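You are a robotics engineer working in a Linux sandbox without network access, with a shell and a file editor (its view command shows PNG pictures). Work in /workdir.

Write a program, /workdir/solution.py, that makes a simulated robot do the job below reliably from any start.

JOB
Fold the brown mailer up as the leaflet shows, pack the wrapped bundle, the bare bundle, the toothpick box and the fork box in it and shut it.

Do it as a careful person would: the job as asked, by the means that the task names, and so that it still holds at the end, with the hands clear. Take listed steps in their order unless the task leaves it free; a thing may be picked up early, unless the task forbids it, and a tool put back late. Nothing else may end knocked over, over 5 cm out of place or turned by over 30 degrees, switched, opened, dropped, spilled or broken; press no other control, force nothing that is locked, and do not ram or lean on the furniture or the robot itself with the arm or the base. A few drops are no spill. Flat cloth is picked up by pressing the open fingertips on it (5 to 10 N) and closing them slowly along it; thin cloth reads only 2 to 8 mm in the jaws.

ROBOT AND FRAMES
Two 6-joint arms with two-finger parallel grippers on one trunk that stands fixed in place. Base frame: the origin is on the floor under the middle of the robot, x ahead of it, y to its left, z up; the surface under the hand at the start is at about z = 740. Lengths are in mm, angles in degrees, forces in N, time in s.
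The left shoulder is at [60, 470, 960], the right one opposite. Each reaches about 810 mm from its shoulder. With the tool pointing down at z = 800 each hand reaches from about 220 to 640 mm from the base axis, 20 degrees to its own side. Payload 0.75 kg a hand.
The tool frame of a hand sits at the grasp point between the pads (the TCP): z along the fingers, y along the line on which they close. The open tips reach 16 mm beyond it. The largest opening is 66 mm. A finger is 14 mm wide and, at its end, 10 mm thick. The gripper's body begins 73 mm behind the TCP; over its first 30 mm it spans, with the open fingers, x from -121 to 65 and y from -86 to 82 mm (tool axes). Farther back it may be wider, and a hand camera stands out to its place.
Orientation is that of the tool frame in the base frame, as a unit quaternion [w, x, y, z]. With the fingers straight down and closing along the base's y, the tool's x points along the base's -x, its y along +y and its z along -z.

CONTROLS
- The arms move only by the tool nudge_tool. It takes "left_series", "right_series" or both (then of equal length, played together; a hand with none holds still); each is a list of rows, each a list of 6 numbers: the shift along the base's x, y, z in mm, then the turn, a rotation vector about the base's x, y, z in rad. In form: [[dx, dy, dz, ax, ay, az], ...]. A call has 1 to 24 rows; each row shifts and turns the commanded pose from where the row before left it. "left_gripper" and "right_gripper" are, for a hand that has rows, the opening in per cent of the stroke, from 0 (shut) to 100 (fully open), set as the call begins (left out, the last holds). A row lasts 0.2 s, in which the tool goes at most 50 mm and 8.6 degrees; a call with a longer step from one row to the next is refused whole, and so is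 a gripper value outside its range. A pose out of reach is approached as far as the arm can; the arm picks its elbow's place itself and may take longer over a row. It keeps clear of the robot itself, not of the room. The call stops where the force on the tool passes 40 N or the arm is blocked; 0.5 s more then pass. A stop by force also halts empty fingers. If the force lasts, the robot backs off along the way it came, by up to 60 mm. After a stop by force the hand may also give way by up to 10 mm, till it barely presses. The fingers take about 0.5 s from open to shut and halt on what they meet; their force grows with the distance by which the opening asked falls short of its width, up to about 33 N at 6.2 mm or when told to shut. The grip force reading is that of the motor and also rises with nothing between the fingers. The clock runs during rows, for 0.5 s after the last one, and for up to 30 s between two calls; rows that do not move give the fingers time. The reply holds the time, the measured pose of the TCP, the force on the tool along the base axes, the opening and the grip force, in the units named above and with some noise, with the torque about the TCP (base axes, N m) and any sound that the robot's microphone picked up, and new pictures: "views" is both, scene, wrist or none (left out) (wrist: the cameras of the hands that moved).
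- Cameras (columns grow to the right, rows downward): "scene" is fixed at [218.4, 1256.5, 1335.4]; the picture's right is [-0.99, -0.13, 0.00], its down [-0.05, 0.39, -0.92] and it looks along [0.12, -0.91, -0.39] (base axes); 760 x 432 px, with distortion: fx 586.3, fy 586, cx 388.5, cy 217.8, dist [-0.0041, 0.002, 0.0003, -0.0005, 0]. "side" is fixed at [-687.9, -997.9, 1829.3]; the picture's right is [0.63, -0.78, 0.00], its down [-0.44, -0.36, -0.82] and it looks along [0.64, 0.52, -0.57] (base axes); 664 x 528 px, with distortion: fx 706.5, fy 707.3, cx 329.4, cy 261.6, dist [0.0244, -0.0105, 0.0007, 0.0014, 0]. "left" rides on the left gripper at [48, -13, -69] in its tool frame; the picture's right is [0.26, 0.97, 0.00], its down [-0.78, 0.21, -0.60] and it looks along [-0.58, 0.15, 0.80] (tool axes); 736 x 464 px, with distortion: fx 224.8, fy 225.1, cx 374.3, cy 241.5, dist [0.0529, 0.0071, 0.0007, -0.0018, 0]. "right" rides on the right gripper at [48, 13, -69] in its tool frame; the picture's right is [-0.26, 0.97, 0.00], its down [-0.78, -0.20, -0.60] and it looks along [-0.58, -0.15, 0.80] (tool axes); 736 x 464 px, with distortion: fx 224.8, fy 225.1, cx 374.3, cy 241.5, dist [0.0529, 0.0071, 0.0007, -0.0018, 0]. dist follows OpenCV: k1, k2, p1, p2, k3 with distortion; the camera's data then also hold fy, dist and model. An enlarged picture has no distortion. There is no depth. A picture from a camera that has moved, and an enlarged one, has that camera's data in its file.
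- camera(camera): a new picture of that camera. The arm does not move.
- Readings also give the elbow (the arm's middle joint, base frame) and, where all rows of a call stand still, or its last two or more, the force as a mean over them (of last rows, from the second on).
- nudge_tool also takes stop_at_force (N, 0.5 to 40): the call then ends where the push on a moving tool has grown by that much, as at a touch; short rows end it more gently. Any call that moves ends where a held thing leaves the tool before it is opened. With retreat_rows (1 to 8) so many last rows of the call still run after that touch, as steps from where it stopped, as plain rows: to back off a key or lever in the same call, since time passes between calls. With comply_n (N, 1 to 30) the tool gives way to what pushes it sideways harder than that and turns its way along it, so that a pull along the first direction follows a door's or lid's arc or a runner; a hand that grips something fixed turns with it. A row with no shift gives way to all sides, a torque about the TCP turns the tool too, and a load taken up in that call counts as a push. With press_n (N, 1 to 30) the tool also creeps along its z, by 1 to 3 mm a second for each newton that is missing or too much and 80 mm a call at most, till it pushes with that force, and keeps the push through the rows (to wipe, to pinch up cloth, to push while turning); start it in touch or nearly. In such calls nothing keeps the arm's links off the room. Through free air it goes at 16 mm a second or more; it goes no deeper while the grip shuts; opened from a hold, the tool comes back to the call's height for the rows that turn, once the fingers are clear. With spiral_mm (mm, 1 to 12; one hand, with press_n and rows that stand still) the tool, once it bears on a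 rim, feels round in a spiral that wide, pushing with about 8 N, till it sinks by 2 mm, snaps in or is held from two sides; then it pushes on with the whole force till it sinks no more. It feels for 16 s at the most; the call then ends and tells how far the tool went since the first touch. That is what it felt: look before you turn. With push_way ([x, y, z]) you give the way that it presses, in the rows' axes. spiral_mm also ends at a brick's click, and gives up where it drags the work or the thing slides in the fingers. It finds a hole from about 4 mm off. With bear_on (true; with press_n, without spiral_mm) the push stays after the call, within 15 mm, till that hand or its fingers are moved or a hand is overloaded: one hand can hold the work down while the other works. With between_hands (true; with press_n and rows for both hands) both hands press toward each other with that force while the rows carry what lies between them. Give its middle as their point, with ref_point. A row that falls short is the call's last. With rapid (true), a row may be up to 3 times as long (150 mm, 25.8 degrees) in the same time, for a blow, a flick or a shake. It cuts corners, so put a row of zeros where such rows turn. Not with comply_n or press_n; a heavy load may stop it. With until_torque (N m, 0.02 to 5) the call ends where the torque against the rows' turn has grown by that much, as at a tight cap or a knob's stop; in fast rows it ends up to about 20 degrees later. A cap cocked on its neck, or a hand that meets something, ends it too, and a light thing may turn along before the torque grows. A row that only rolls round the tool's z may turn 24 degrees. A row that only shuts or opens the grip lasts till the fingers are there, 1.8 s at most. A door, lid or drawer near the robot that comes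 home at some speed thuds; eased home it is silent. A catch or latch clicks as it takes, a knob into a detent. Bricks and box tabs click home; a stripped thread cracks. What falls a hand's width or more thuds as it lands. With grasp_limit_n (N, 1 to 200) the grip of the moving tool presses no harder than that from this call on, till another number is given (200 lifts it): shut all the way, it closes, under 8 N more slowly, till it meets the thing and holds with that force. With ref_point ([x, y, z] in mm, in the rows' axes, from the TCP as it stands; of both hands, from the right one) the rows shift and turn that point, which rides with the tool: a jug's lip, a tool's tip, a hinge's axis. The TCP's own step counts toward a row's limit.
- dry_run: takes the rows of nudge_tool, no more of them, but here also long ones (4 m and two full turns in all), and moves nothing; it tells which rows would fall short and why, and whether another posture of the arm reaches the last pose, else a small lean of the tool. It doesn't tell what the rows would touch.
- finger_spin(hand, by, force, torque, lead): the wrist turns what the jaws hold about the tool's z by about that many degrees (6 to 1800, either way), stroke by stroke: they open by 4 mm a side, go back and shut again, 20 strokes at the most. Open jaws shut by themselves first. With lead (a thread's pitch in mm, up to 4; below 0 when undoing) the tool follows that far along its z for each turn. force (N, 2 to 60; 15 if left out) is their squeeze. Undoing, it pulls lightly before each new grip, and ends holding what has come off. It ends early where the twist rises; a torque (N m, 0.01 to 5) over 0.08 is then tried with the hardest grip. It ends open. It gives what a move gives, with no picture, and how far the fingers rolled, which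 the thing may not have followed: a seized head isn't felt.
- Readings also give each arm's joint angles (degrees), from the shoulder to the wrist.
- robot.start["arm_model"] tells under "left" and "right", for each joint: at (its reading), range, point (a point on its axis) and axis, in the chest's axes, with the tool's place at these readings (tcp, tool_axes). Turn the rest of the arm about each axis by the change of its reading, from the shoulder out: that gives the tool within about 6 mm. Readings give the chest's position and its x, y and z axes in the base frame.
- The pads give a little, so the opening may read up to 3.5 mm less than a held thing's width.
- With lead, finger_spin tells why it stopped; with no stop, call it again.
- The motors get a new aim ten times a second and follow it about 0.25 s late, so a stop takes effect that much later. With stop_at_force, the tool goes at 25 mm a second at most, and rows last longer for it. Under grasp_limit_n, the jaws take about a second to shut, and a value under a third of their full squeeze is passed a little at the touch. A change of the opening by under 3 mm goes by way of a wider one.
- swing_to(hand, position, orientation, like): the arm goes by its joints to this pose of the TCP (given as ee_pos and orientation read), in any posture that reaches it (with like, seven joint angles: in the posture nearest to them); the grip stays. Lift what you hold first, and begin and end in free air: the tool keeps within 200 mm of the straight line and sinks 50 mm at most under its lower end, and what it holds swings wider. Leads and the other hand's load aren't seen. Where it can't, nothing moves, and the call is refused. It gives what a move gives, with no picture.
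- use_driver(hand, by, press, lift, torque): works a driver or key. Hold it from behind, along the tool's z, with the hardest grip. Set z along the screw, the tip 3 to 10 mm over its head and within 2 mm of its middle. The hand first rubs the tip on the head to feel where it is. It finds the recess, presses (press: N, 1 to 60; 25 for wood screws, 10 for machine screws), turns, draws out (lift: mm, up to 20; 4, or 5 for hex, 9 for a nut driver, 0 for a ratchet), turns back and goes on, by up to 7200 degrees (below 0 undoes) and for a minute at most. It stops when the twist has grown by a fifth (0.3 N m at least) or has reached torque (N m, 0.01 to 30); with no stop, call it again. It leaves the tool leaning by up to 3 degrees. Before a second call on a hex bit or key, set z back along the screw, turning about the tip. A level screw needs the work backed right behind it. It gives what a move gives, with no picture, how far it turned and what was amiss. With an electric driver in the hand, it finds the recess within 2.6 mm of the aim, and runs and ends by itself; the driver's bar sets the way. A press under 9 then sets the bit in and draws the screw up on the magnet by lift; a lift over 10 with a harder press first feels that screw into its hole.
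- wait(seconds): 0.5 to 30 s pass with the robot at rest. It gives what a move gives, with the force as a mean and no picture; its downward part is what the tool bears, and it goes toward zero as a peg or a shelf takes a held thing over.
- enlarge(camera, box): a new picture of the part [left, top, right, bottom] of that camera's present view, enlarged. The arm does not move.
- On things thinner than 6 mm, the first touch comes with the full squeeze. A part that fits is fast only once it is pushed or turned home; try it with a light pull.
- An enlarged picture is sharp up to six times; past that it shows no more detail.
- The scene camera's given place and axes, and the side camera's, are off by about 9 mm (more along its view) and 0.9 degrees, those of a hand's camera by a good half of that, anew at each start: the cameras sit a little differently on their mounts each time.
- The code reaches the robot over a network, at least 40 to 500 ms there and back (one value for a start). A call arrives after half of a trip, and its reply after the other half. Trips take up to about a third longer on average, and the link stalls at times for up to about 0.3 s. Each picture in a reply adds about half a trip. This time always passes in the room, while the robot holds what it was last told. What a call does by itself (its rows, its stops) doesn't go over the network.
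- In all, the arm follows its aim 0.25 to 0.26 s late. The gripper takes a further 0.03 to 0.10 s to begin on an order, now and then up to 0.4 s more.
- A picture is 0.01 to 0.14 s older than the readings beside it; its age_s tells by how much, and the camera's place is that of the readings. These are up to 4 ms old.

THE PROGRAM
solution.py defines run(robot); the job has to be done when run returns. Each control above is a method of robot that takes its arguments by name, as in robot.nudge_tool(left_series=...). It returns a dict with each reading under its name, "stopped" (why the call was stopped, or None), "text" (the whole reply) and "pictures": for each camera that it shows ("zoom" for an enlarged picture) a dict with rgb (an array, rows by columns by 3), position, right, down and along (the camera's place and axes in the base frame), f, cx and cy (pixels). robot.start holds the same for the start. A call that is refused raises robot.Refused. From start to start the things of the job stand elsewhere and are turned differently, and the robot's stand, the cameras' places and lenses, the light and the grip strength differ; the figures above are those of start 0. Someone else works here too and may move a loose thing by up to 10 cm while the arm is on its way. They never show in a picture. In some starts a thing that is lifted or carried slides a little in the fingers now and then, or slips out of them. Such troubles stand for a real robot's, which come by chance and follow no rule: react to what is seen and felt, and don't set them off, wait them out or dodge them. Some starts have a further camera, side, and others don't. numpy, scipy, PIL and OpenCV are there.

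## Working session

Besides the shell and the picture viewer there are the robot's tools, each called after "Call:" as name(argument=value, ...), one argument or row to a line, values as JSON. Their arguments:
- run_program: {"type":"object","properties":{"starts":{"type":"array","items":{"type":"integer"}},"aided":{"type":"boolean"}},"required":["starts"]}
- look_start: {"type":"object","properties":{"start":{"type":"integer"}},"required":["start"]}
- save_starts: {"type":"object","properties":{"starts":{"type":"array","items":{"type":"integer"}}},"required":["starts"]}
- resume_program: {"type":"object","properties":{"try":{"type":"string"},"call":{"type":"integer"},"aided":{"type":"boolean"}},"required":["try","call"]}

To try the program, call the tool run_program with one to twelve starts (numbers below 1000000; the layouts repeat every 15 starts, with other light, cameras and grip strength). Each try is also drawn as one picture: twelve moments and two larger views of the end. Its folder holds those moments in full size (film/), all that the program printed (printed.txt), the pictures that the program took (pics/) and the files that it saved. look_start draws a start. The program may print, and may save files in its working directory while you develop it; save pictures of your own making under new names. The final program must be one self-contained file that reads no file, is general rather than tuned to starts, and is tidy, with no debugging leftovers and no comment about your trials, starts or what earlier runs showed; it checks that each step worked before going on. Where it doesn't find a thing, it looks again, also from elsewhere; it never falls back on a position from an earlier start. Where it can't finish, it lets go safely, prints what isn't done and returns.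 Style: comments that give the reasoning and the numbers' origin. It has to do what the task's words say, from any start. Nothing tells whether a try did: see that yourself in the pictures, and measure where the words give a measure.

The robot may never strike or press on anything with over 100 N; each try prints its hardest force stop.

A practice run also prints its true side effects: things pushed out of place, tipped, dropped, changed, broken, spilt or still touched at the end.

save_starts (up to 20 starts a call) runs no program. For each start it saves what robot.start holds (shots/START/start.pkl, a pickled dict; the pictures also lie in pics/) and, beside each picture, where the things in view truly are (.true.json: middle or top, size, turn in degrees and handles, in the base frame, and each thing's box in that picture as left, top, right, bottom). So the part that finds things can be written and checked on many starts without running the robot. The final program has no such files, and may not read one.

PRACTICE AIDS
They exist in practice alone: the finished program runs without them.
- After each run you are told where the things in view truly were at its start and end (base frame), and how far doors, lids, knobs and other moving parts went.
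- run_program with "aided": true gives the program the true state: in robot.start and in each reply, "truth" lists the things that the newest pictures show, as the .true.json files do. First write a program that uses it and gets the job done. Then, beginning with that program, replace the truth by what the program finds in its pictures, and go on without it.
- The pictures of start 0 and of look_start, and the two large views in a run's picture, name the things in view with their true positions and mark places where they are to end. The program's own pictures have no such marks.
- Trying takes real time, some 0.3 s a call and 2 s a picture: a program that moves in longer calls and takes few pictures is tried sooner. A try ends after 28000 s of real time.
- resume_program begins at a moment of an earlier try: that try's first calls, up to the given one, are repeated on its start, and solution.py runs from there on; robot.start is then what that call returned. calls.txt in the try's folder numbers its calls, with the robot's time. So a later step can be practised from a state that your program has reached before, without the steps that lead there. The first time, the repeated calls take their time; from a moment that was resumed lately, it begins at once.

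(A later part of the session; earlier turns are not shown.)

```bash
cd /workdir; cat src/a_math.py src/b_kin.py src/c_mailer.py src/d_view.py
```

```text
"""Folds the brown mailer, packs the two bundles and the two boxes in it, and shuts it.

The order is the leaflet's: front and back wall, ears, double side walls. The things go in next, while the lid is still
straight and stands clear of the opening. Wings, tuck flap and lid come last.

Three properties of the set-up shape the whole program:
- The arms are soft and their readings are some degrees off. They are calibrated on the flat blank, whose shape is
  known. A force is applied by aiming as far beyond the contact as the joints will give under it.
- A crease is elastic up to about 15 degrees. Bent farther, it springs back to half of the angle, or to 0.6 of it if it
  was held for 10 s. So each panel is overbent and held there.
- The mailer is light and slides, so one hand holds it while the other one folds.

After each step a hinged model of the mailer is fitted to new pictures, and a step that has not worked is repeated.
Units are mm, degrees, N and s. Poses are 4 x 4 matrices in the base frame, unless another frame is named.
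"""
from functools import partial
from itertools import product

import cv2
import numpy as np
from scipy.optimize import least_squares, minimize
from scipy.spatial.transform import Rotation

HANDS = ("left", "right")
SIDE = {"left": 1.0, "right": -1.0}     # the sign of y on each hand's own side
EX, EY, EZ = np.eye(3)

# From the robot's description.
TABLE = 740.0
OPEN = 66.0                             # the widest opening
TIP = np.array([0.0, 0.0, 16.0])        # the middle between the fingers' ends (tool frame)
PAD_X, PAD_Y = 7.0, 9.5                 # half of a finger's width, and its thickness
# Measured by touch: from this tool z on, a finger is about 10 mm stouter to each side.
LEDGE = -20.5


class Trouble(Exception):
    """A step cannot be done."""


class Halt(Trouble):
    """A move was stopped, or a check during a step failed."""


def other(hand):
    return HANDS[1 - HANDS.index(hand)]


# ---------------------------------------------------------------------------
# Geometry
# ---------------------------------------------------------------------------
def unit(v):
    v = np.asarray(v, float)
    return v / np.linalg.norm(v)


def expm(vector):
    return cv2.Rodrigues(np.asarray(vector, float))[0]


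def logm(R):
    return Rotation.from_matrix(R).as_rotvec()


def rot(axis, degrees):
    return expm(unit(axis) * np.radians(degrees))


def pose(R=np.eye(3), p=(0, 0, 0)):
    T = np.eye(4)
    T[:3, :3], T[:3, 3] = R, p
    return T


def inv(T):
    return pose(T[:3, :3].T, -T[:3, :3].T @ T[:3, 3])


def apply(T, points):
    return np.asarray(points, float) @ T[:3, :3].T + T[:3, 3]


def raised(T, mm):
    return pose(p=mm * EZ) @ T


def tip_of(T):
    return apply(T, TIP)


def yaw_of(T):
    return np.degrees(np.arctan2(T[1, 0], T[0, 0]))


def on_table(x, y, yaw):
    return pose(rot(EZ, yaw), (x, y, TABLE))


def turn_about(point, axis, degrees):
    R = rot(axis, degrees)
    return pose(R, point - R @ point)


def blend(A, B, s):
    """The pose a share s of the way from A to B."""
    R = expm(s * logm(B[:3, :3] @ A[:3, :3].T)) @ A[:3, :3]
    return pose(R, (1 - s) * A[:3, 3] + s * B[:3, 3])


def twist(x):
    """The pose of a small shift (mm) and turn (rad)."""
    return pose(expm(x[3:6]), x[:3])


def untwist(T):
    return np.concatenate([T[:3, 3], logm(T[:3, :3])])


def spread(mm, degrees):
    """Six standard deviations, for a shift and a turn."""
    return np.concatenate([np.broadcast_to(mm, 3), np.radians(np.broadcast_to(degrees, 3))])


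def steps(first, last, size):
    """Even steps of at most this size that lead from first to last."""
    return np.linspace(first, last, max(1, int(np.ceil(abs(last - first) / size))) + 1)[1:]


def hand_pose(place, along, across, point=TIP):
    """The TCP pose with the tool's `point` at `place`, the fingers pointing `along`, the camera toward `across`."""
    z = unit(along)
    x = unit(across - z * np.dot(across, z))
    R = np.column_stack([x, np.cross(z, x), z])
    return pose(R, place - R @ point)


def read_pose(reply, hand):
    w, x, y, z = reply[hand + "_orientation"]
    return pose(Rotation.from_quat([x, y, z, w]).as_matrix(), reply[hand + "_ee_pos"])


class Chain:
    """An arm's kinematics, with the lengths of robot.start["arm_model"]. Of the model's seven joints the third never
    moves and is left out. The right arm reads as the mirror image of the left one."""

    def __init__(self, start, hand):
        model = start["arm_model"][hand]
        points = np.array(model["point"])
        self.side = SIDE[hand]
        self.shoulder = points[1] + np.round(start["chest position"], -1)
        self.upper = np.linalg.norm(points[3] - points[1])
        self.fore = np.linalg.norm(points[5] - points[3])
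        self.hand = np.linalg.norm(model["tcp"] - points[5])
        elbow = points[3] - points[1]
        self.crank = np.degrees(np.arctan2(np.hypot(*elbow[:2]), elbow[2])) - model["at"][1]
        self.range = np.delete(np.array(model["range"]), 2, 0)

    def frames(self, q):
        """The tool's pose, and each joint's axis and a point on it."""
        s = self.side
        R1 = rot(EZ, -s * q[0])
        elbow = self.shoulder + R1 @ rot(EY, q[1] + self.crank) @ EZ * self.upper
        R3 = R1 @ rot(EY, q[1] + q[2])
        wrist = elbow + R3[:, 2] * self.fore
        R4 = R3 @ rot(EZ, -s * q[3])
        R5 = R4 @ rot(EY, q[4])
        R6 = R5 @ rot(EZ, -s * q[5])
        axes = np.array([-s * EZ, R1[:, 1], R1[:, 1], -s * R3[:, 2], R4[:, 1], -s * R5[:, 2]])
        points = np.array([self.shoulder, self.shoulder, elbow, wrist, wrist, wrist])
        return pose(R6, wrist + R6[:, 2] * self.hand), axes, points

    def forward(self, q):
        return self.frames(q)[0]

    def place_wrist(self, wrist):
        """The first three joints, elbow up, for a place of the wrist."""
        w = wrist - self.shoulder
        d = min(np.linalg.norm(w), self.upper + self.fore - 0.5)
        lean = np.arctan2(np.hypot(w[0], w[1]), w[2])
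        a = np.arccos((self.upper ** 2 + d * d - self.fore ** 2) / (2 * self.upper * d))
        b = np.arccos((self.fore ** 2 + d * d - self.upper ** 2) / (2 * self.fore * d))
        q1 = np.degrees(lean - a) - self.crank
        return -self.side * np.degrees(np.arctan2(w[1], w[0])), q1, np.degrees(lean + b) - q1

    def inverse(self, T, flipped=False):
        """The joints for a pose. All planned poses bend the wrist the same way, so that it never has to flip."""
        s = self.side
        q0, q1, q2 = self.place_wrist(T[:3, 3] - T[:3, 2] * self.hand)
        M = (rot(EZ, -s * q0) @ rot(EY, q1 + q2)).T @ T[:3, :3]
        roll = -s * np.degrees(np.arctan2(M[1, 2], M[0, 2]))
        bend = np.degrees(np.arccos(np.clip(M[2, 2], -1, 1)))
        spin = -s * np.degrees(np.arctan2(M[2, 1], -M[2, 0]))
        wrist = (roll + 180, -bend, spin + 180) if flipped else (roll, bend, spin)
        return (np.array([q0, q1, q2, *wrist]) + 180) % 360 - 180

    def between(self, a, b, s):
        """The joints a share s of the way from a to b: the tips go straight and the wrist's joints turn evenly."""
        q = a + s * (b - a)
        tip = (1 - s) * tip_of(self.forward(a)) + s * tip_of(self.forward(b))
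        for _ in range(8):
            T, axes, points = self.frames(q)
            miss = tip - tip_of(T)
            if np.linalg.norm(miss) < 0.05:
                break
            J = np.radians(np.cross(axes[:3], tip_of(T) - points[:3])).T
            q[:3] += np.linalg.solve(J.T @ J + 0.05 * np.eye(3), J.T @ miss)
        return q

    def length(self, a, b):
        """The size of a move in mm, by its fastest sixth. A degree of the tool counts as 5 mm, much as in a row's
        limits, and a degree of a joint as 3 mm."""
        poses = [self.forward(self.between(a, b, s)) for s in np.linspace(0, 1, 7)]
        change = np.array([untwist(inv(A) @ B) for A, B in zip(poses, poses[1:])])
        return max(6 * np.linalg.norm(change[:, :3], axis=1).max(),
                   30 * np.degrees(np.linalg.norm(change[:, 3:], axis=1).max()), 3 * np.abs(b - a).max())

    def margin(self, T):
        """How far a pose is inside the arm's limits: the least of the joints' room in degrees and the reach in mm."""
        q = self.inverse(T)
        reach = self.upper + self.fore - np.linalg.norm(T[:3, 3] - T[:3, 2] * self.hand - self.shoulder)
        return min(reach, (q - self.range[:, 0]).min(), (self.range[:, 1] - q).min())


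# ---------------------------------------------------------------------------
# The mailer. Its frame has the origin under the middle of the floor panel, X toward the lid, Y to the left and Z up.
# A crease's angle is 0 when flat and 90 when shut. All sizes are measured on rectified pictures of the flat blank.
# ---------------------------------------------------------------------------
CARD = 3.0                                              # its thickness
HALF_DEPTH, HALF_LENGTH, WALL = 55.5, 137.2, 56.8       # the floor and a wall's height, between the creases
# Where the other creases and edges lie on the flat blank. A side flap is an outer wall, a top and an inner wall.
FRONT_END, LID_X, TUCK_X, TUCK_END = -112.0, 112.3, 220.4, 272.0
EAR_Y, WING_Y, WING_END = 133.8, 126.2, 174.0
TOP_Y, INNER_Y, INNER_END = 194.4, 201.0, 255.0
TAB = 3.0                                               # how far the two tabs stand out from an inner wall's edge


def both_halves(points):
    return points + [(x, -y) for x, y in points[::-1]]


def die_cut():
    """For each panel: its parent, a point on its crease, the way from the crease into it, and its outline."""
    ear = [(58.0, EAR_Y), (58.0, 180.5), (61.5, 184.5), (94.0, 184.5), (109.0, 160.0), (110.5, EAR_Y)]
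    wing = [(113.5, WING_Y), (115.5, 134.0), (121.5, 144.0), (131.0, 154.0), (144.5, 164.0), (161.0, WING_END),
            (197.0, WING_END), (213.0, WING_Y)]
    panels = {
        "floor": (None, None, None, both_halves([(-HALF_DEPTH, HALF_LENGTH), (HALF_DEPTH, HALF_LENGTH)])),
        "front": ("floor", (-HALF_DEPTH, 0), (-1, 0), both_halves(
            [(-101.0, 0.1), (-104.0, 8.0), (FRONT_END, 11.0), (FRONT_END, EAR_Y), (-HALF_DEPTH, EAR_Y)])),
        "back": ("floor", (HALF_DEPTH, 0), (1, 0), both_halves([(HALF_DEPTH, EAR_Y), (LID_X, EAR_Y)])),
        "lid": ("back", (LID_X, 0), (1, 0), both_halves([(LID_X, WING_Y), (TUCK_X, WING_Y)])),
        "tuck": ("lid", (TUCK_X, 0), (1, 0), both_halves(
            [(TUCK_X, 122.5), (251.0, 122.0), (261.5, 119.0), (269.0, 111.5), (TUCK_END, 101.0)])),
    }

    def strip(half, first, last):
        return [(-half, first), (-half, last), (half, last), (half, first)]
    for hand, s in SIDE.items():
        for name, parent, y, outline in (
                ("front ear", "front", EAR_Y, [(-x, y) for x, y in ear]),
                ("back ear", "back", EAR_Y, ear),
                ("wing", "lid", WING_Y, wing),
                ("outer", "floor", HALF_LENGTH, strip(56.3, HALF_LENGTH, TOP_Y)),
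                ("top", hand + " outer", TOP_Y, strip(52.5, TOP_Y, INNER_Y)),
                ("inner", hand + " top", INNER_Y,
                 [(-52.5, INNER_Y), (-50.8, INNER_END), (50.8, INNER_END), (52.5, INNER_Y)])):
            panels[f"{hand} {name}"] = (parent, (0, s * y), (0, s), [(a, s * b) for a, b in outline])
    return panels


PANELS = die_cut()
NAMES = list(PANELS)
HINGES = NAMES[1:]
MAP_ORIGIN, MAP_SCALE = np.array([-130.0, -280.0]), 2


def panel_map():
    """The flat blank as a raster of panel numbers (-1: no card)."""
    raster = np.full((560 * MAP_SCALE, 420 * MAP_SCALE), -1, np.int16)
    for k, name in enumerate(NAMES):
        corners = (np.array(PANELS[name][3]) - MAP_ORIGIN) * MAP_SCALE
        cv2.fillPoly(raster, [np.round(corners).astype(np.int32)], k)
    return raster


PANEL_MAP = panel_map()


def panel_at(flat):
    cell = np.round(np.clip((flat[..., :2] - MAP_ORIGIN) * MAP_SCALE, 0, np.array(PANEL_MAP.shape[::-1]) - 1))
    cell = cell.astype(int)
    return PANEL_MAP[cell[..., 1], cell[..., 0]]


def panel_poses(frame, angles):
    """For each panel the pose that takes its flat coordinates (z = 0 in mid-card) to the base frame."""
    poses = {"floor": frame @ pose(p=(0, 0, CARD / 2))}
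    for name in HINGES:
        parent, point, way, _ = PANELS[name]
        poses[name] = poses[parent] @ turn_about(np.append(point, 0.0), np.cross(np.append(way, 0), EZ),
                                                 angles.get(name, 0.0))
    return poses


def tilted(frame, degrees):
    """The floor's frame when it is raised about the back crease."""
    return frame @ turn_about(np.array([HALF_DEPTH, 0, CARD / 2]), EY, degrees)


def edge_samples(spacing=7.0):
    """Points along every panel's rim, as rows of panel number, flat place and outward normal."""
    rows = []
    for k, name in enumerate(NAMES):
        corners = np.array(PANELS[name][3], float)
        for a, b in zip(corners, np.roll(corners, -1, 0)):
            length = np.linalg.norm(b - a)
            if length < 6:
                continue
            normal = np.array([b[1] - a[1], a[0] - b[0]]) / length
            if panel_at((a + b) / 2 + 1.5 * normal) == k:
                normal = -normal
            count = max(1, int(length / spacing))
            rows += [[k, *(a + s * (b - a)), *normal] for s in (np.arange(count) + 0.5) / count]
    return np.array(rows)


RIM = edge_samples()


# ---------------------------------------------------------------------------
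# Pictures
# ---------------------------------------------------------------------------
class View:
    """One picture, made free of distortion, with its camera's pose (x right, y down, z along).

    Colour is kept as "warm" (red over blue) and "green" (green over the other two). These are logarithms, in which
    shade drops out and a camera's colour cast is a plain offset: the tint, which is that of the bare table.
    """

    def __init__(self, picture):
        rgb = np.ascontiguousarray(picture["rgb"], np.uint8)
        self.K = np.array([[picture["f"], 0, picture["cx"]],
                           [0, picture.get("fy", picture["f"]), picture["cy"]], [0, 0, 1]])
        if picture.get("dist") is not None:
            rgb = cv2.undistort(rgb, self.K, np.array(picture["dist"], float))
        axes = np.array([picture["right"], picture["down"], picture["along"]], float).T
        self.given = pose(Rotation.from_matrix(axes).as_matrix(), picture["position"])
        self.pose, self.tint = self.given, np.zeros(2)      # till they are calibrated
        self.rgb = rgb
        self.size = np.array(rgb.shape[1::-1])
        # The blur and the 6 tame the grain in the dark.
        red, green, blue = np.moveaxis(np.log(cv2.GaussianBlur(rgb.astype(np.float32), (0, 0), 0.7) + 6), 2, 0)
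        # In a bright picture red runs out first. It is restored as for table and card, whose "green" is about 0.04.
        self.clipped = (red > np.log(250 + 6)).astype(np.float32)
        red = red + self.clipped * np.clip(2 * (green - 0.04) - blue - red, 0, 0.25)
        self.light = (red + green + blue) / 3
        self.warm = red - blue
        self.green = green - (red + blue) / 2
        # The lit table sets the scale. What has under a third of its brightness is the black robot or deep shadow.
        self.bright = np.percentile(self.light, 90)
        self.dark = self.bright - 1.15

    def project(self, points, camera=None):
        """The points' pixels and depths."""
        c = apply(inv(self.pose if camera is None else camera), points)
        depth = np.maximum(c[..., 2:], 1.0)
        return c[..., :2] / depth * self.K[[0, 1], [0, 1]] + self.K[:2, 2], c[..., 2]

    def rays(self, pixels):
        xy = (np.asarray(pixels, float) - self.K[:2, 2]) / self.K[[0, 1], [0, 1]]
        return np.concatenate([xy, np.ones_like(xy[..., :1])], -1) @ self.pose[:3, :3].T

    def inside(self, pixels, border=0):
        return ((pixels >= border) & (pixels <= self.size - 1 - border)).all(-1)


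def sample(image, pixels):
    pixels = np.asarray(pixels, np.float32)
    if not pixels.size:
        return np.zeros(pixels.shape[:-1], image.dtype)
    flat = pixels.reshape(-1, pixels.shape[-2], 2)
    values = cv2.remap(image, flat[..., 0], flat[..., 1], cv2.INTER_LINEAR, borderMode=cv2.BORDER_REPLICATE)
    return values.reshape(pixels.shape[:-1])


def level_grid(corner, cell, columns, rows, z):
    """Points on a level, for looking at a picture as if from straight above."""
    x, y = corner[0] + cell * np.arange(columns), corner[1] + cell * np.arange(rows)
    return np.stack(np.meshgrid(x, y, [z]), -1)[:, :, 0]


def peak(score, curve):
    """Per row: where the score is highest, refined by a parabola through the curve, and that score."""
    best = np.clip(score.argmax(1), 1, score.shape[1] - 2)
    rows = np.arange(len(best))
    a, b, c = curve[rows, best - 1], curve[rows, best], curve[rows, best + 1]
    return best + np.clip(0.5 * (a - c) / np.minimum(a - 2 * b + c, -1e-6), -1, 1), score[rows, best]


CARD_TINT = np.array([0.32, 0.035])     # how much warmer and greener than the table the card measures, in any light


def table_tint(view):
    """The bare table's colour in a picture of the flat blank; nothing large there is cooler. Where the table is
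    overexposed, its colour is told from the darker card."""
    pixels, depth = view.project(level_grid((270, -450), 8.0, 47, 119, TABLE).reshape(-1, 3))
    pixels = pixels[view.inside(pixels) & (depth > 20)]
    pixels = pixels[sample(view.light, pixels) > view.dark + 0.3]
    if len(pixels) < 50:
        raise Trouble("a picture does not show the table")
    chroma = np.column_stack([sample(view.warm, pixels), sample(view.green, pixels)])
    excess = chroma[:, 0] - np.percentile(chroma[:, 0], 15)
    table, card = excess < 0.18, excess > 0.28
    if sample(view.clipped, pixels[table]).mean() > 0.3 and card.mean() > 0.1:
        return np.median(chroma[card], 0) - CARD_TINT
    return np.median(chroma[table], 0)
```

```bash
cd /workdir; cat src/e_fit.py src/e_shape.py src/e_things.py
```

```text
# ---------------------------------------------------------------------------
# Measuring the mailer finely, by its edges
# ---------------------------------------------------------------------------
def lineage(name):
    """The hinges that move a panel."""
    return [] if name == "floor" else lineage(PANELS[name][0]) + [name]


MOVED_BY = np.array([[hinge in lineage(name) for hinge in HINGES] for name in NAMES])


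def cast(poses, origin, rays):
    """For rays from one origin: the first panel hit (-1: none), and at what multiple of the ray."""
    first = np.full(rays.shape[:-1], -1)
    reach = np.full(rays.shape[:-1], np.inf)
    for k, name in enumerate(NAMES):
        T = poses[name]
        o, d = (origin - T[:3, 3]) @ T[:3, :3], rays @ T[:3, :3]
        t = -o[2] / np.where(np.abs(d[..., 2]) < 1e-9, 1e-9, d[..., 2])
        hit = (t > 0) & (t < reach) & (panel_at(o + t[..., None] * d) == k)
        first[hit], reach[hit] = k, t[hit]
    return first, reach


def outline_points(view, poses):
    """Rim points that the model shows against something other than card: panel, place, pixel, outward way."""
    panel = RIM[:, 0].astype(int)
    T = np.array([poses[name] for name in NAMES])[panel]
    mid = np.einsum("nij,nj->ni", T[:, :3, :2], RIM[:, 1:3]) + T[:, :3, 3]
    out = np.einsum("nij,nj->ni", T[:, :3, :2], RIM[:, 3:5])
    face = T[:, :3, 2]
    eye = view.pose[:3, 3]
    # The plane through the eye and the edge touches the card at whichever face lies farther out.
    across = np.cross(np.cross(face, out), mid - eye)
    across *= np.sign((across * out).sum(1, keepdims=True)) / np.linalg.norm(across, axis=1, keepdims=True)
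    points = mid + face * np.sign((across * face).sum(1, keepdims=True)) * CARD / 2
    pixels, depth = view.project(points)
    way = (across @ view.pose[:3, :3])[:, :2]
    way /= np.linalg.norm(way, axis=1, keepdims=True) + 1e-9
    # No other panel may hide the point, nor show within 6 px beyond it.
    _, reach = cast(poses, eye, mid - 0.7 * out - eye)
    behind, _ = cast(poses, eye, view.rays(np.stack([pixels + way * 3, pixels + way * 6])))
    keep = (depth > 25) & view.inside(pixels, 4) & (reach > 1 - 2.5 / np.maximum(depth, 1)) & (behind < 0).all(0)
    return panel[keep], points[keep], pixels[keep], way[keep]


def find_outline(view, pixels, way, span):
    """Along each normal: the offset (px) of the step from warm card to paler ground, and 1 where there is such a step,
    0 where there is none, -1 where the robot hides the place. A step has to be over half of the card's own warmth."""
    offsets = np.arange(-span - 5, span + 6)
    where = pixels[:, None] + way[:, None] * offsets[None, :, None]
    warm, light = sample(view.warm, where), sample(view.light, where)
    n = len(offsets) - 10

    def band(values, first):
        return sum(values[:, first + k:first + k + n] for k in range(3)) / 3
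    drop = band(warm, 1) - band(warm, 7)
    lit = np.minimum(band(light, 0), band(light, 8)) > view.dark
    slope = warm[:, 4:4 + n] - warm[:, 6:6 + n]
    offset, height = peak(np.where(lit & (drop > 0.18), slope, 0) * (1 - 0.5 * (offsets[5:-5] / span) ** 2), slope)
    hidden = ~lit[:, max(0, span - 3):span + 4].any(1) & (height <= 0.04)
    return offset - span, np.where(hidden, -1.0, height > 0.04)


def pull_of(view, points, way):
    """Pixels gained along `way` per mm that each point moves, in the camera's axes; and the points in those axes."""
    c = apply(inv(view.pose), points)
    return np.column_stack([way, -(way * c[:, :2]).sum(1) / c[:, 2]]) * view.K[0, 0] / c[:, 2:], c


class Fit:
    """Fits the mailer's frame, its creases and the cameras' poses to the edges in some pictures, by Gauss-Newton steps.

    Each unknown is tied to its first value by a standard deviation; a crease without one stays as given. The edges are
    sought anew within each of the `spans` (px), from wide to narrow.
    """

    def __init__(self, views, frame, angles, frame_sd, angle_sd, camera_sd, spans):
        self.views, self.frame, self.angles = views, frame, dict(angles)
        first = [frame, np.array([angles.get(name, 0.0) for name in HINGES])] + [view.pose for view in views]
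        sd = np.concatenate([frame_sd, [angle_sd.get(name, 0) for name in HINGES], *camera_sd])
        stiffness = 1 / np.maximum(sd, 1e-5) ** 2
        for span in spans:
            found = [self.measure(view, span) for view in views]
            for _ in range(3):
                J, miss, weight = self.linearise(found, span)
                now = np.array([self.angles.get(name, 0.0) for name in HINGES])
                drift = np.concatenate([untwist(inv(first[0]) @ self.frame), now - first[1]]
                                       + [untwist(inv(T) @ view.pose) for T, view in zip(first[2:], views)])
                self.evidence = J.T @ (J * weight[:, None])
                # Wide searches find many wrong edges, so they count for less against the first values.
                tie = stiffness * max(1.0, span / 3) ** 2
                step = np.linalg.solve(self.evidence + np.diag(tie), J.T @ (weight * miss) - tie * drift)
                self.frame = self.frame @ twist(step[:6])
                self.angles = dict(zip(HINGES, now + step[6:6 + len(HINGES)]))
                for k, view in enumerate(views):
                    view.pose = view.pose @ twist(step[6 + len(HINGES) + 6 * k:])
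        self.matched = weight > 0.4     # the edge points that the fitted model meets within 0.7 px

    def measure(self, view, span):
        poses = panel_poses(self.frame, self.angles)
        panel, points, pixels, way = outline_points(view, poses)
        offset, weight = find_outline(view, pixels, way, span)
        seen = weight >= 0
        T = np.array([inv(poses[name]) for name in NAMES])[panel]
        flat = np.einsum("nij,nj->ni", T[:, :3, :3], points) + T[:, :3, 3]
        return panel[seen], flat[seen], (pixels + way * offset[:, None])[seen], way[seen], weight[seen]

    def linearise(self, found, span):
        """How each edge point's pixel moves with the unknowns, how far it misses, and its robust weight."""
        poses = panel_poses(self.frame, self.angles)
        stack = np.array([poses[name] for name in NAMES])
        pivots = np.array([apply(poses[name], [*PANELS[name][1], 0]) for name in HINGES])
        axes = np.array([poses[name][:3, :3] @ np.cross([*PANELS[name][2], 0], EZ) for name in HINGES])
        blocks, misses, weights = [], [], []
        for k, (view, (panel, flat, target, way, weight)) in enumerate(zip(self.views, found)):
            points = np.einsum("nij,nj->ni", stack[panel, :3, :3], flat) + stack[panel, :3, 3]
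            miss = ((target - view.project(points)[0]) * way).sum(1)
            pull, c = pull_of(view, points, way)
            world = pull @ view.pose[:3, :3].T
            J = np.zeros((len(panel), 6 + len(HINGES) + 6 * len(self.views)))
            J[:, :3] = world @ self.frame[:3, :3]
            J[:, 3:6] = np.cross(points - self.frame[:3, 3], world) @ self.frame[:3, :3]
            lever = np.cross(points[:, None] - pivots, world[:, None])
            J[:, 6:6 + len(HINGES)] = np.radians((lever * axes).sum(2)) * MOVED_BY[panel]
            J[:, 6 + len(HINGES) + 6 * k:][:, :6] = np.column_stack([-pull, -np.cross(c, pull)])
            blocks.append(J)
            misses.append(miss)
            weights.append(weight / (1 + (miss / (0.3 * span)) ** 2) ** 2)
        return np.concatenate(blocks), np.concatenate(misses), np.concatenate(weights)


# ---------------------------------------------------------------------------
# Finding the mailer roughly, by its silhouette
# ---------------------------------------------------------------------------
def find_blank(view):
    """The flat blank's rough frame, as seen from the view's pose, and the share of the picture that agrees.
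    The template is the blank with a 25 mm margin of bare table."""
    cell, corner = 5.0, np.array([-50.0, -550.0])
    pixels, depth = view.project(level_grid(corner, cell, 200, 220, TABLE))
    warm = sample(view.warm, pixels) - table_tint(view)[0]
    seen = view.inside(pixels) & (depth > 20) & (sample(view.light, pixels) > view.dark)
    card = (np.where((warm > 0.22) & (warm < 0.65), 1, -1) * seen).astype(np.float32)
    around = np.stack(np.meshgrid(*[cell * np.arange(-62, 63)] * 2), -1)
    best = (-np.inf,)
    for yaw in np.arange(-45.0, 46, 3):
        shape = (panel_at(around @ rot(EZ, yaw)[:2, :2]) >= 0).astype(np.uint8)
        template = (2.0 * shape - cv2.dilate(shape, np.ones((11, 11), np.uint8))).astype(np.float32)
        _, score, _, at = cv2.minMaxLoc(cv2.matchTemplate(card, template, cv2.TM_CCORR))
        if score > best[0]:
            shown = (np.abs(template) * seen[at[1]:at[1] + 125, at[0]:at[0] + 125]).sum()
            best = (score, on_table(*(corner + cell * (np.array(at) + 62)), yaw), score / max(shown, 2000))
    return best[1], best[2]


def dense_outline(name):
    """A panel's outline with a point every 25 mm, so that it still projects well when part is behind the camera."""
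    corners = np.array(PANELS[name][3], float)
    points = [a + s * (b - a) for a, b in zip(corners, np.roll(corners, -1, 0))
              for s in steps(0, 1, 25 / np.linalg.norm(b - a))]
    return np.column_stack([points, np.zeros(len(points))])


OUTLINES = {name: dense_outline(name) for name in NAMES}


def varied(state, name, by):
    """A state (frame on the table, angles) with one thing changed. Beside the creases the angles hold "rock", the
    floor's tilt about the back crease. "lift" raises the floor while the back wall stays on the table."""
    frame, angles = state
    if name in ("x", "y", "yaw"):
        return frame @ pose(rot(EZ, by * (name == "yaw")), (by * (name == "x"), by * (name == "y"), 0)), angles
    return frame, {**angles, **{part: angles[part] + by for part in (("rock", "back") if name == "lift" else (name,))}}


def possible(state, name):
    angles = state[1]
    in_range = -2 <= angles.get("rock" if name == "lift" else name, 0) <= 140
    return in_range and angles["rock"] <= max(angles["back"], 0) + 5


class Silhouette:
    """Compares the mailer's shape with the card-coloured areas of some pictures, at half size."""

    def __init__(self, views, frame):
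        self.views, self.maps = views, []
        for view in views:
            warm, green = view.warm[::2, ::2] - view.tint[0], view.green[::2, ::2] - view.tint[1]
            # The card tints its own shadow, the more the deeper that is; the robot is darker than any shaded table.
            light = view.light[::2, ::2] - view.bright
            least = np.interp(light, (-1.3, -1.0, -0.8, -0.5), (0.45, 0.36, 0.27, 0.19))
            card = (warm > least) & (warm < 0.8) & (np.abs(green - 0.02) < 0.09)
            ground = (warm < least - 0.03) & (light > -0.88)
            mm_per_pixel = 2 * np.linalg.norm(view.pose[:3, 3] - frame[:3, 3]) / view.K[0, 0]
            self.maps.append((card.astype(np.float32) - ground, mm_per_pixel))

    def masks(self, state):
        poses = panel_poses(tilted(state[0], state[1]["rock"]), state[1])
        points = np.concatenate([apply(poses[name], OUTLINES[name]) for name in NAMES])
        ends = np.cumsum([len(OUTLINES[name]) for name in NAMES])[:-1]
        for view, (card, _) in zip(self.views, self.maps):
            mask = np.zeros(card.shape, np.uint8)
            for outline in np.split(np.clip(view.project(points)[0] * 4, -30000, 30000).astype(np.int32), ends):
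                cv2.fillPoly(mask, [outline], 1, shift=3)
            yield mask

    def score(self, state):
        """The area of card that the shape covers, less that of other things (mm^2)."""
        return sum(card[mask > 0].sum() * size ** 2 for mask, (card, size) in zip(self.masks(state), self.maps))

    def misfit(self, state):
        """The share of a 20 mm band on either side of the shape's outline that has the wrong colour."""
        wrong = seen = 0.0
        for mask, (card, size) in zip(self.masks(state), self.maps):
            inward, outward = (cv2.distanceTransform(area, cv2.DIST_L2, 3) for area in (mask, 1 - mask))
            depth = (inward - outward) * size
            band = (np.abs(depth) > 4) & (np.abs(depth) < 20)
            wrong += (card * depth < 0)[band].sum() * size ** 2
            seen += (card != 0)[band].sum() * size ** 2
        return wrong / seen if seen > 3000 else 1.0

    def search(self, state, ranges):
        """Scans one unknown after another, ever more finely. A change must gain 25 mm^2 for each mm or degree,
        so what no picture shows stays as expected."""
        change = dict.fromkeys(ranges, 0.0)
        for scale in (1, 0.6, 0.25, 0.08):
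            for name, reach in ranges.items():
                tries = [by for by in np.arange(-6, 7) / 6 * scale * reach
                         if by == 0 or possible(varied(state, name, by), name)]
                by = max(tries, key=lambda by: self.score(varied(state, name, by)) - 25 * abs(change[name] + by))
                state, change[name] = varied(state, name, by), change[name] + by
        return state


def find_mailer(views, states, loose):
    """The mailer's state and its misfit, from some likely states, the likeliest first; `loose` names the creases that
    may differ from them. The search widens, up to a shift of 120 mm, only while the fit is poor."""
    shape = Silhouette(views, states[0][0])

    def search(state, reach, wide):
        creases = {"lift" if name == "back" and state[1]["rock"] > 4 else name: 30 for name in loose}
        place = {"x": reach, "y": reach, "yaw": reach / 3}
        return shape.search(state, {**place, **creases} if wide else {**creases, **place})
    best = search(states[0], 18, False)
    for reach, wide, enough in ((18, False, 0.015), (60, True, 0.03), (120, True, 0.06)):
        if shape.misfit(best) > enough:
            others = [search(state, reach, wide) for state in (states + [best] if wide else states[1:])]
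            best = max([best] + others, key=lambda state: shape.score(state) + 600 * (state is best))
    frame, angles = best
    rocked = angles["rock"] > 4
    frame_sd = spread(4, (0.1, 3, 1.5)) if rocked else spread((4, 4, 0.3), (0.1, 0.3, 1.5))
    # Standing long walls give a little whenever something on them is folded.
    angle_sd = {name: 5.0 if name in loose else 3.0 if name in ("front", "back") and angles[name] > 10 else 1.0
                for name in HINGES}
    # A hand's wide camera is as unsure as its calibrated arm; the enlarged scene camera never moves.
    camera_sd = [spread(1.5, 0.25 if view.K[0, 0] < 400 else 0.03) for view in views]
    fit = Fit(views, tilted(frame, angles["rock"]), angles, frame_sd, angle_sd, camera_sd, (8, 5, 3, 3))
    rock = np.degrees(np.arcsin(-fit.frame[2, 0])) * rocked
    frame = fit.frame @ inv(tilted(np.eye(4), rock))
    state = on_table(*frame[:2, 3], yaw_of(frame)), {**fit.angles, "rock": rock}
    return state, shape.misfit(state)


# ---------------------------------------------------------------------------
# The four things. Each is modelled as a painted cuboid; its frame has x along it and the origin in its middle.
# ---------------------------------------------------------------------------
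# Colours as (warm, green) above the table's, read from hand pictures, and the share to which blur may pale them.
# Table, brown (card) and blue (furniture) are there so that they are not taken for a thing's colour.
COLOURS = {"table": (0.01, 0.005, 0), "brown": (0.58, 0.03, 0.36), "blue": (-1.4, -0.1, 0.25),
           "white": (-0.1, -0.035, 0.9), "purple": (-0.06, -0.22, 0.7), "bamboo": (0.52, 0.115, 0.5),
           "red": (0.86, -0.44, 0.6), "green": (-0.24, 0.36, 0.5), "yellow": (1.3, 0.45, 0.37)}
LABEL = len(COLOURS)        # the number of a printed label's colour: anything but that of its box


class Thing:
    """`hand` looks for it first. `mark` is its most telling colour, which on a bundle covers `mark_span` along x."""

    def __init__(self, name, hand, size, body, mark, mark_span=None, dot=None):
        self.name, self.hand, self.size = name, hand, np.array(size, float)
        self.body, self.mark = list(COLOURS).index(body), list(COLOURS).index(mark)
        self.mark_span, self.dot = mark_span, dot

    def paint(self, points):
        """The colour numbers of points on the surface. The boxes bear a label inside a 4.5 mm rim."""
        x, y, z = points.T
        colour = np.full(len(points), self.body)
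        top = z > self.size[2] / 2 - 0.01
        if self.mark_span:
            colour[(x > self.mark_span[0]) & (x < self.mark_span[1])] = self.mark
        else:
            colour[top & (np.abs(points[:, :2]) < self.size[:2] / 2 - 4.5).all(1)] = LABEL
        if self.dot:
            colour[top & (np.hypot(x - self.dot, y) < 7.7)] = list(COLOURS).index("brown")
        return colour

    def hits(self, T, eye, rays):
        """Which rays meet the thing at the pose T, and the colours there."""
        o, d = (eye - T[:3, 3]) @ T[:3, :3], rays @ T[:3, :3] + 1e-9
        middle, half = -o / d, np.abs(self.size / 2 / d)
        enter = (middle - half).max(1)
        hit = (enter < (middle + half).min(1)) & (enter > 0)
        return hit, self.paint(o + enter[hit, None] * d[hit])

    def edges(self, T, room=0.0):
        """Points along its four long edges, that far outside it."""
        return apply(T, np.array(list(product(np.linspace(-1, 1, 9), (-1, 1), (-1, 1)))) * (self.size / 2 + room))


# In the order of packing. Sizes and markings are measured on rectified pictures.
THINGS = [Thing("wrapped bundle", "left", (240, 26, 20), "white", "purple", (-121, -79), dot=-46.5),
          Thing("bare bundle", "right", (205, 25, 20), "bamboo", "red", (5, 35)),
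          Thing("toothpick box", "left", (72, 40, 20), "green", "green"),
          Thing("fork box", "right", (98, 40, 20), "yellow", "yellow")]


def colour_shares(view, pixels):
    """For each pixel, how likely each colour is; all zero where it is too dark to tell. Grain scatters a colour by
    about 0.05."""
    chroma = np.stack([sample(view.warm, pixels), sample(view.green, pixels)], -1) - view.tint
    # What is overexposed looks cooler than it is, and nothing that bright is cooler than white.
    chroma[..., 0] = np.where(sample(view.clipped, pixels) > 0.5, np.maximum(chroma[..., 0], -0.08), chroma[..., 0])
    full, palest = np.hsplit(np.array(list(COLOURS.values()), np.float32), [2])
    nearest = np.clip(chroma @ full.T / (full ** 2).sum(1), palest[:, 0], 1)[..., None] * full
    odds = (1 + ((chroma[..., None, :] - nearest) ** 2).sum(-1) / 0.05 ** 2) ** -3
    return odds / odds.sum(-1, keepdims=True) * (sample(view.light, pixels) > view.dark - 0.3)[..., None]


class Match:
    """Scores poses of a thing, within `room` of some first ones, by the pixels that they would explain in a picture."""
    NEUTRAL = 0.4       # the share of the right colour at which a pixel speaks neither for a pose nor against it

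    def __init__(self, thing, view, poses, room):
        pixels, depth = view.project(np.concatenate([thing.edges(T, room) for T in poses]))
        mask = np.zeros(view.size[::-1], np.uint8)
        if (depth > 10).any():
            cv2.fillConvexPoly(mask, cv2.convexHull(np.clip(pixels[depth > 10], -9999, 9999).astype(np.int32)), 1)
        pixels = np.argwhere(mask)[:, ::-1].astype(float)
        # A sample of the pixels is as good as all of them, and keeps the search under a second.
        pixels = pixels[np.random.default_rng(0).permutation(len(pixels))[:9000]]
        share = colour_shares(view, pixels)
        lit = share.sum(1) > 0
        self.thing, self.eye, self.rays = thing, view.pose[:3, 3], view.rays(pixels[lit])
        self.share = np.column_stack([share, self.NEUTRAL - 0.5 * share[:, thing.mark]])[lit]

    def score(self, T):
        """The markings are small and fix the place along the thing, so they count double."""
        hit, colour = self.thing.hits(T, self.eye, self.rays)
        return ((self.share[hit, colour] - self.NEUTRAL) * np.where(colour == self.thing.body, 1, 2)).sum()

    def quality(self, T, marks=True):
        """How far the body has its colour, or the markings theirs, whichever is less: near 0 for a wrong pose."""
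        hit, colour = self.thing.hits(T, self.eye, self.rays)
        agrees = self.share[hit, colour] / self.share[hit, :LABEL].max(1)
        body = colour == self.thing.body
        groups = [agrees[body], agrees[~body]] if marks and self.thing.mark_span else [agrees[body]]
        return min(group.mean() if len(group) > 12 else 0.0 for group in groups)

    def refine(self, T, moves):
        """The best pose within the span of these first moves (rows of shift and turn in the thing's frame)."""
        simplex = np.vstack([np.zeros(len(moves)), np.eye(len(moves))])
        for scale in (1.0, 0.4):
            best = minimize(lambda x: -self.score(T @ twist(scale * x @ moves)), simplex[0], method="Nelder-Mead",
                            options={"initial_simplex": simplex, "xatol": 0.05, "fatol": np.inf})
            T = T @ twist(scale * best.x @ moves)
        return T


LYING = np.diag(spread(6, 5))[[0, 1, 5]]            # how a thing can move on a level
IN_JAWS = np.diag(spread(4, 3))[[0, 1, 2, 4]]       # and between the pads


def find_thing(thing, view, level, guess=None):
    """The thing's pose, lying flat on that level, and the quality of its match. The search starts at the guess, then
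    at the three largest patches of its mark's colour within the arms' reach."""
    cell, corner = 2.5, np.array([220.0, -640.0])
    pixels, depth = view.project(level_grid(corner, cell, 220, 512, level + thing.size[2]))
    marked = (colour_shares(view, pixels)[..., thing.mark] > 0.5) & view.inside(pixels) & (depth > 20)
    patches = cv2.dilate(marked.astype(np.uint8), np.ones((5, 5), np.uint8))
    _, _, stats, middles = cv2.connectedComponentsWithStats(patches)
    firsts = [] if guess is None else [guess]
    for k in 1 + np.argsort(-stats[1:, cv2.CC_STAT_AREA])[:3]:
        centre = np.append(corner + cell * middles[k], level + thing.size[2] / 2)
        turns = [pose(rot(EZ, yaw), centre) @ pose(p=-np.mean(thing.mark_span or 0) * EX) for yaw in range(0, 360, 5)]
        firsts.append(max(turns, key=Match(thing, view, turns, 0).score))
    best = (None, 0.0)
    for T in firsts:
        match = Match(thing, view, [T], 16)
        T = match.refine(T, LYING)
        best = max(best, (T, match.quality(T)), key=lambda found: found[1])
        if best[1] > 0.75:
            break
    return best
```

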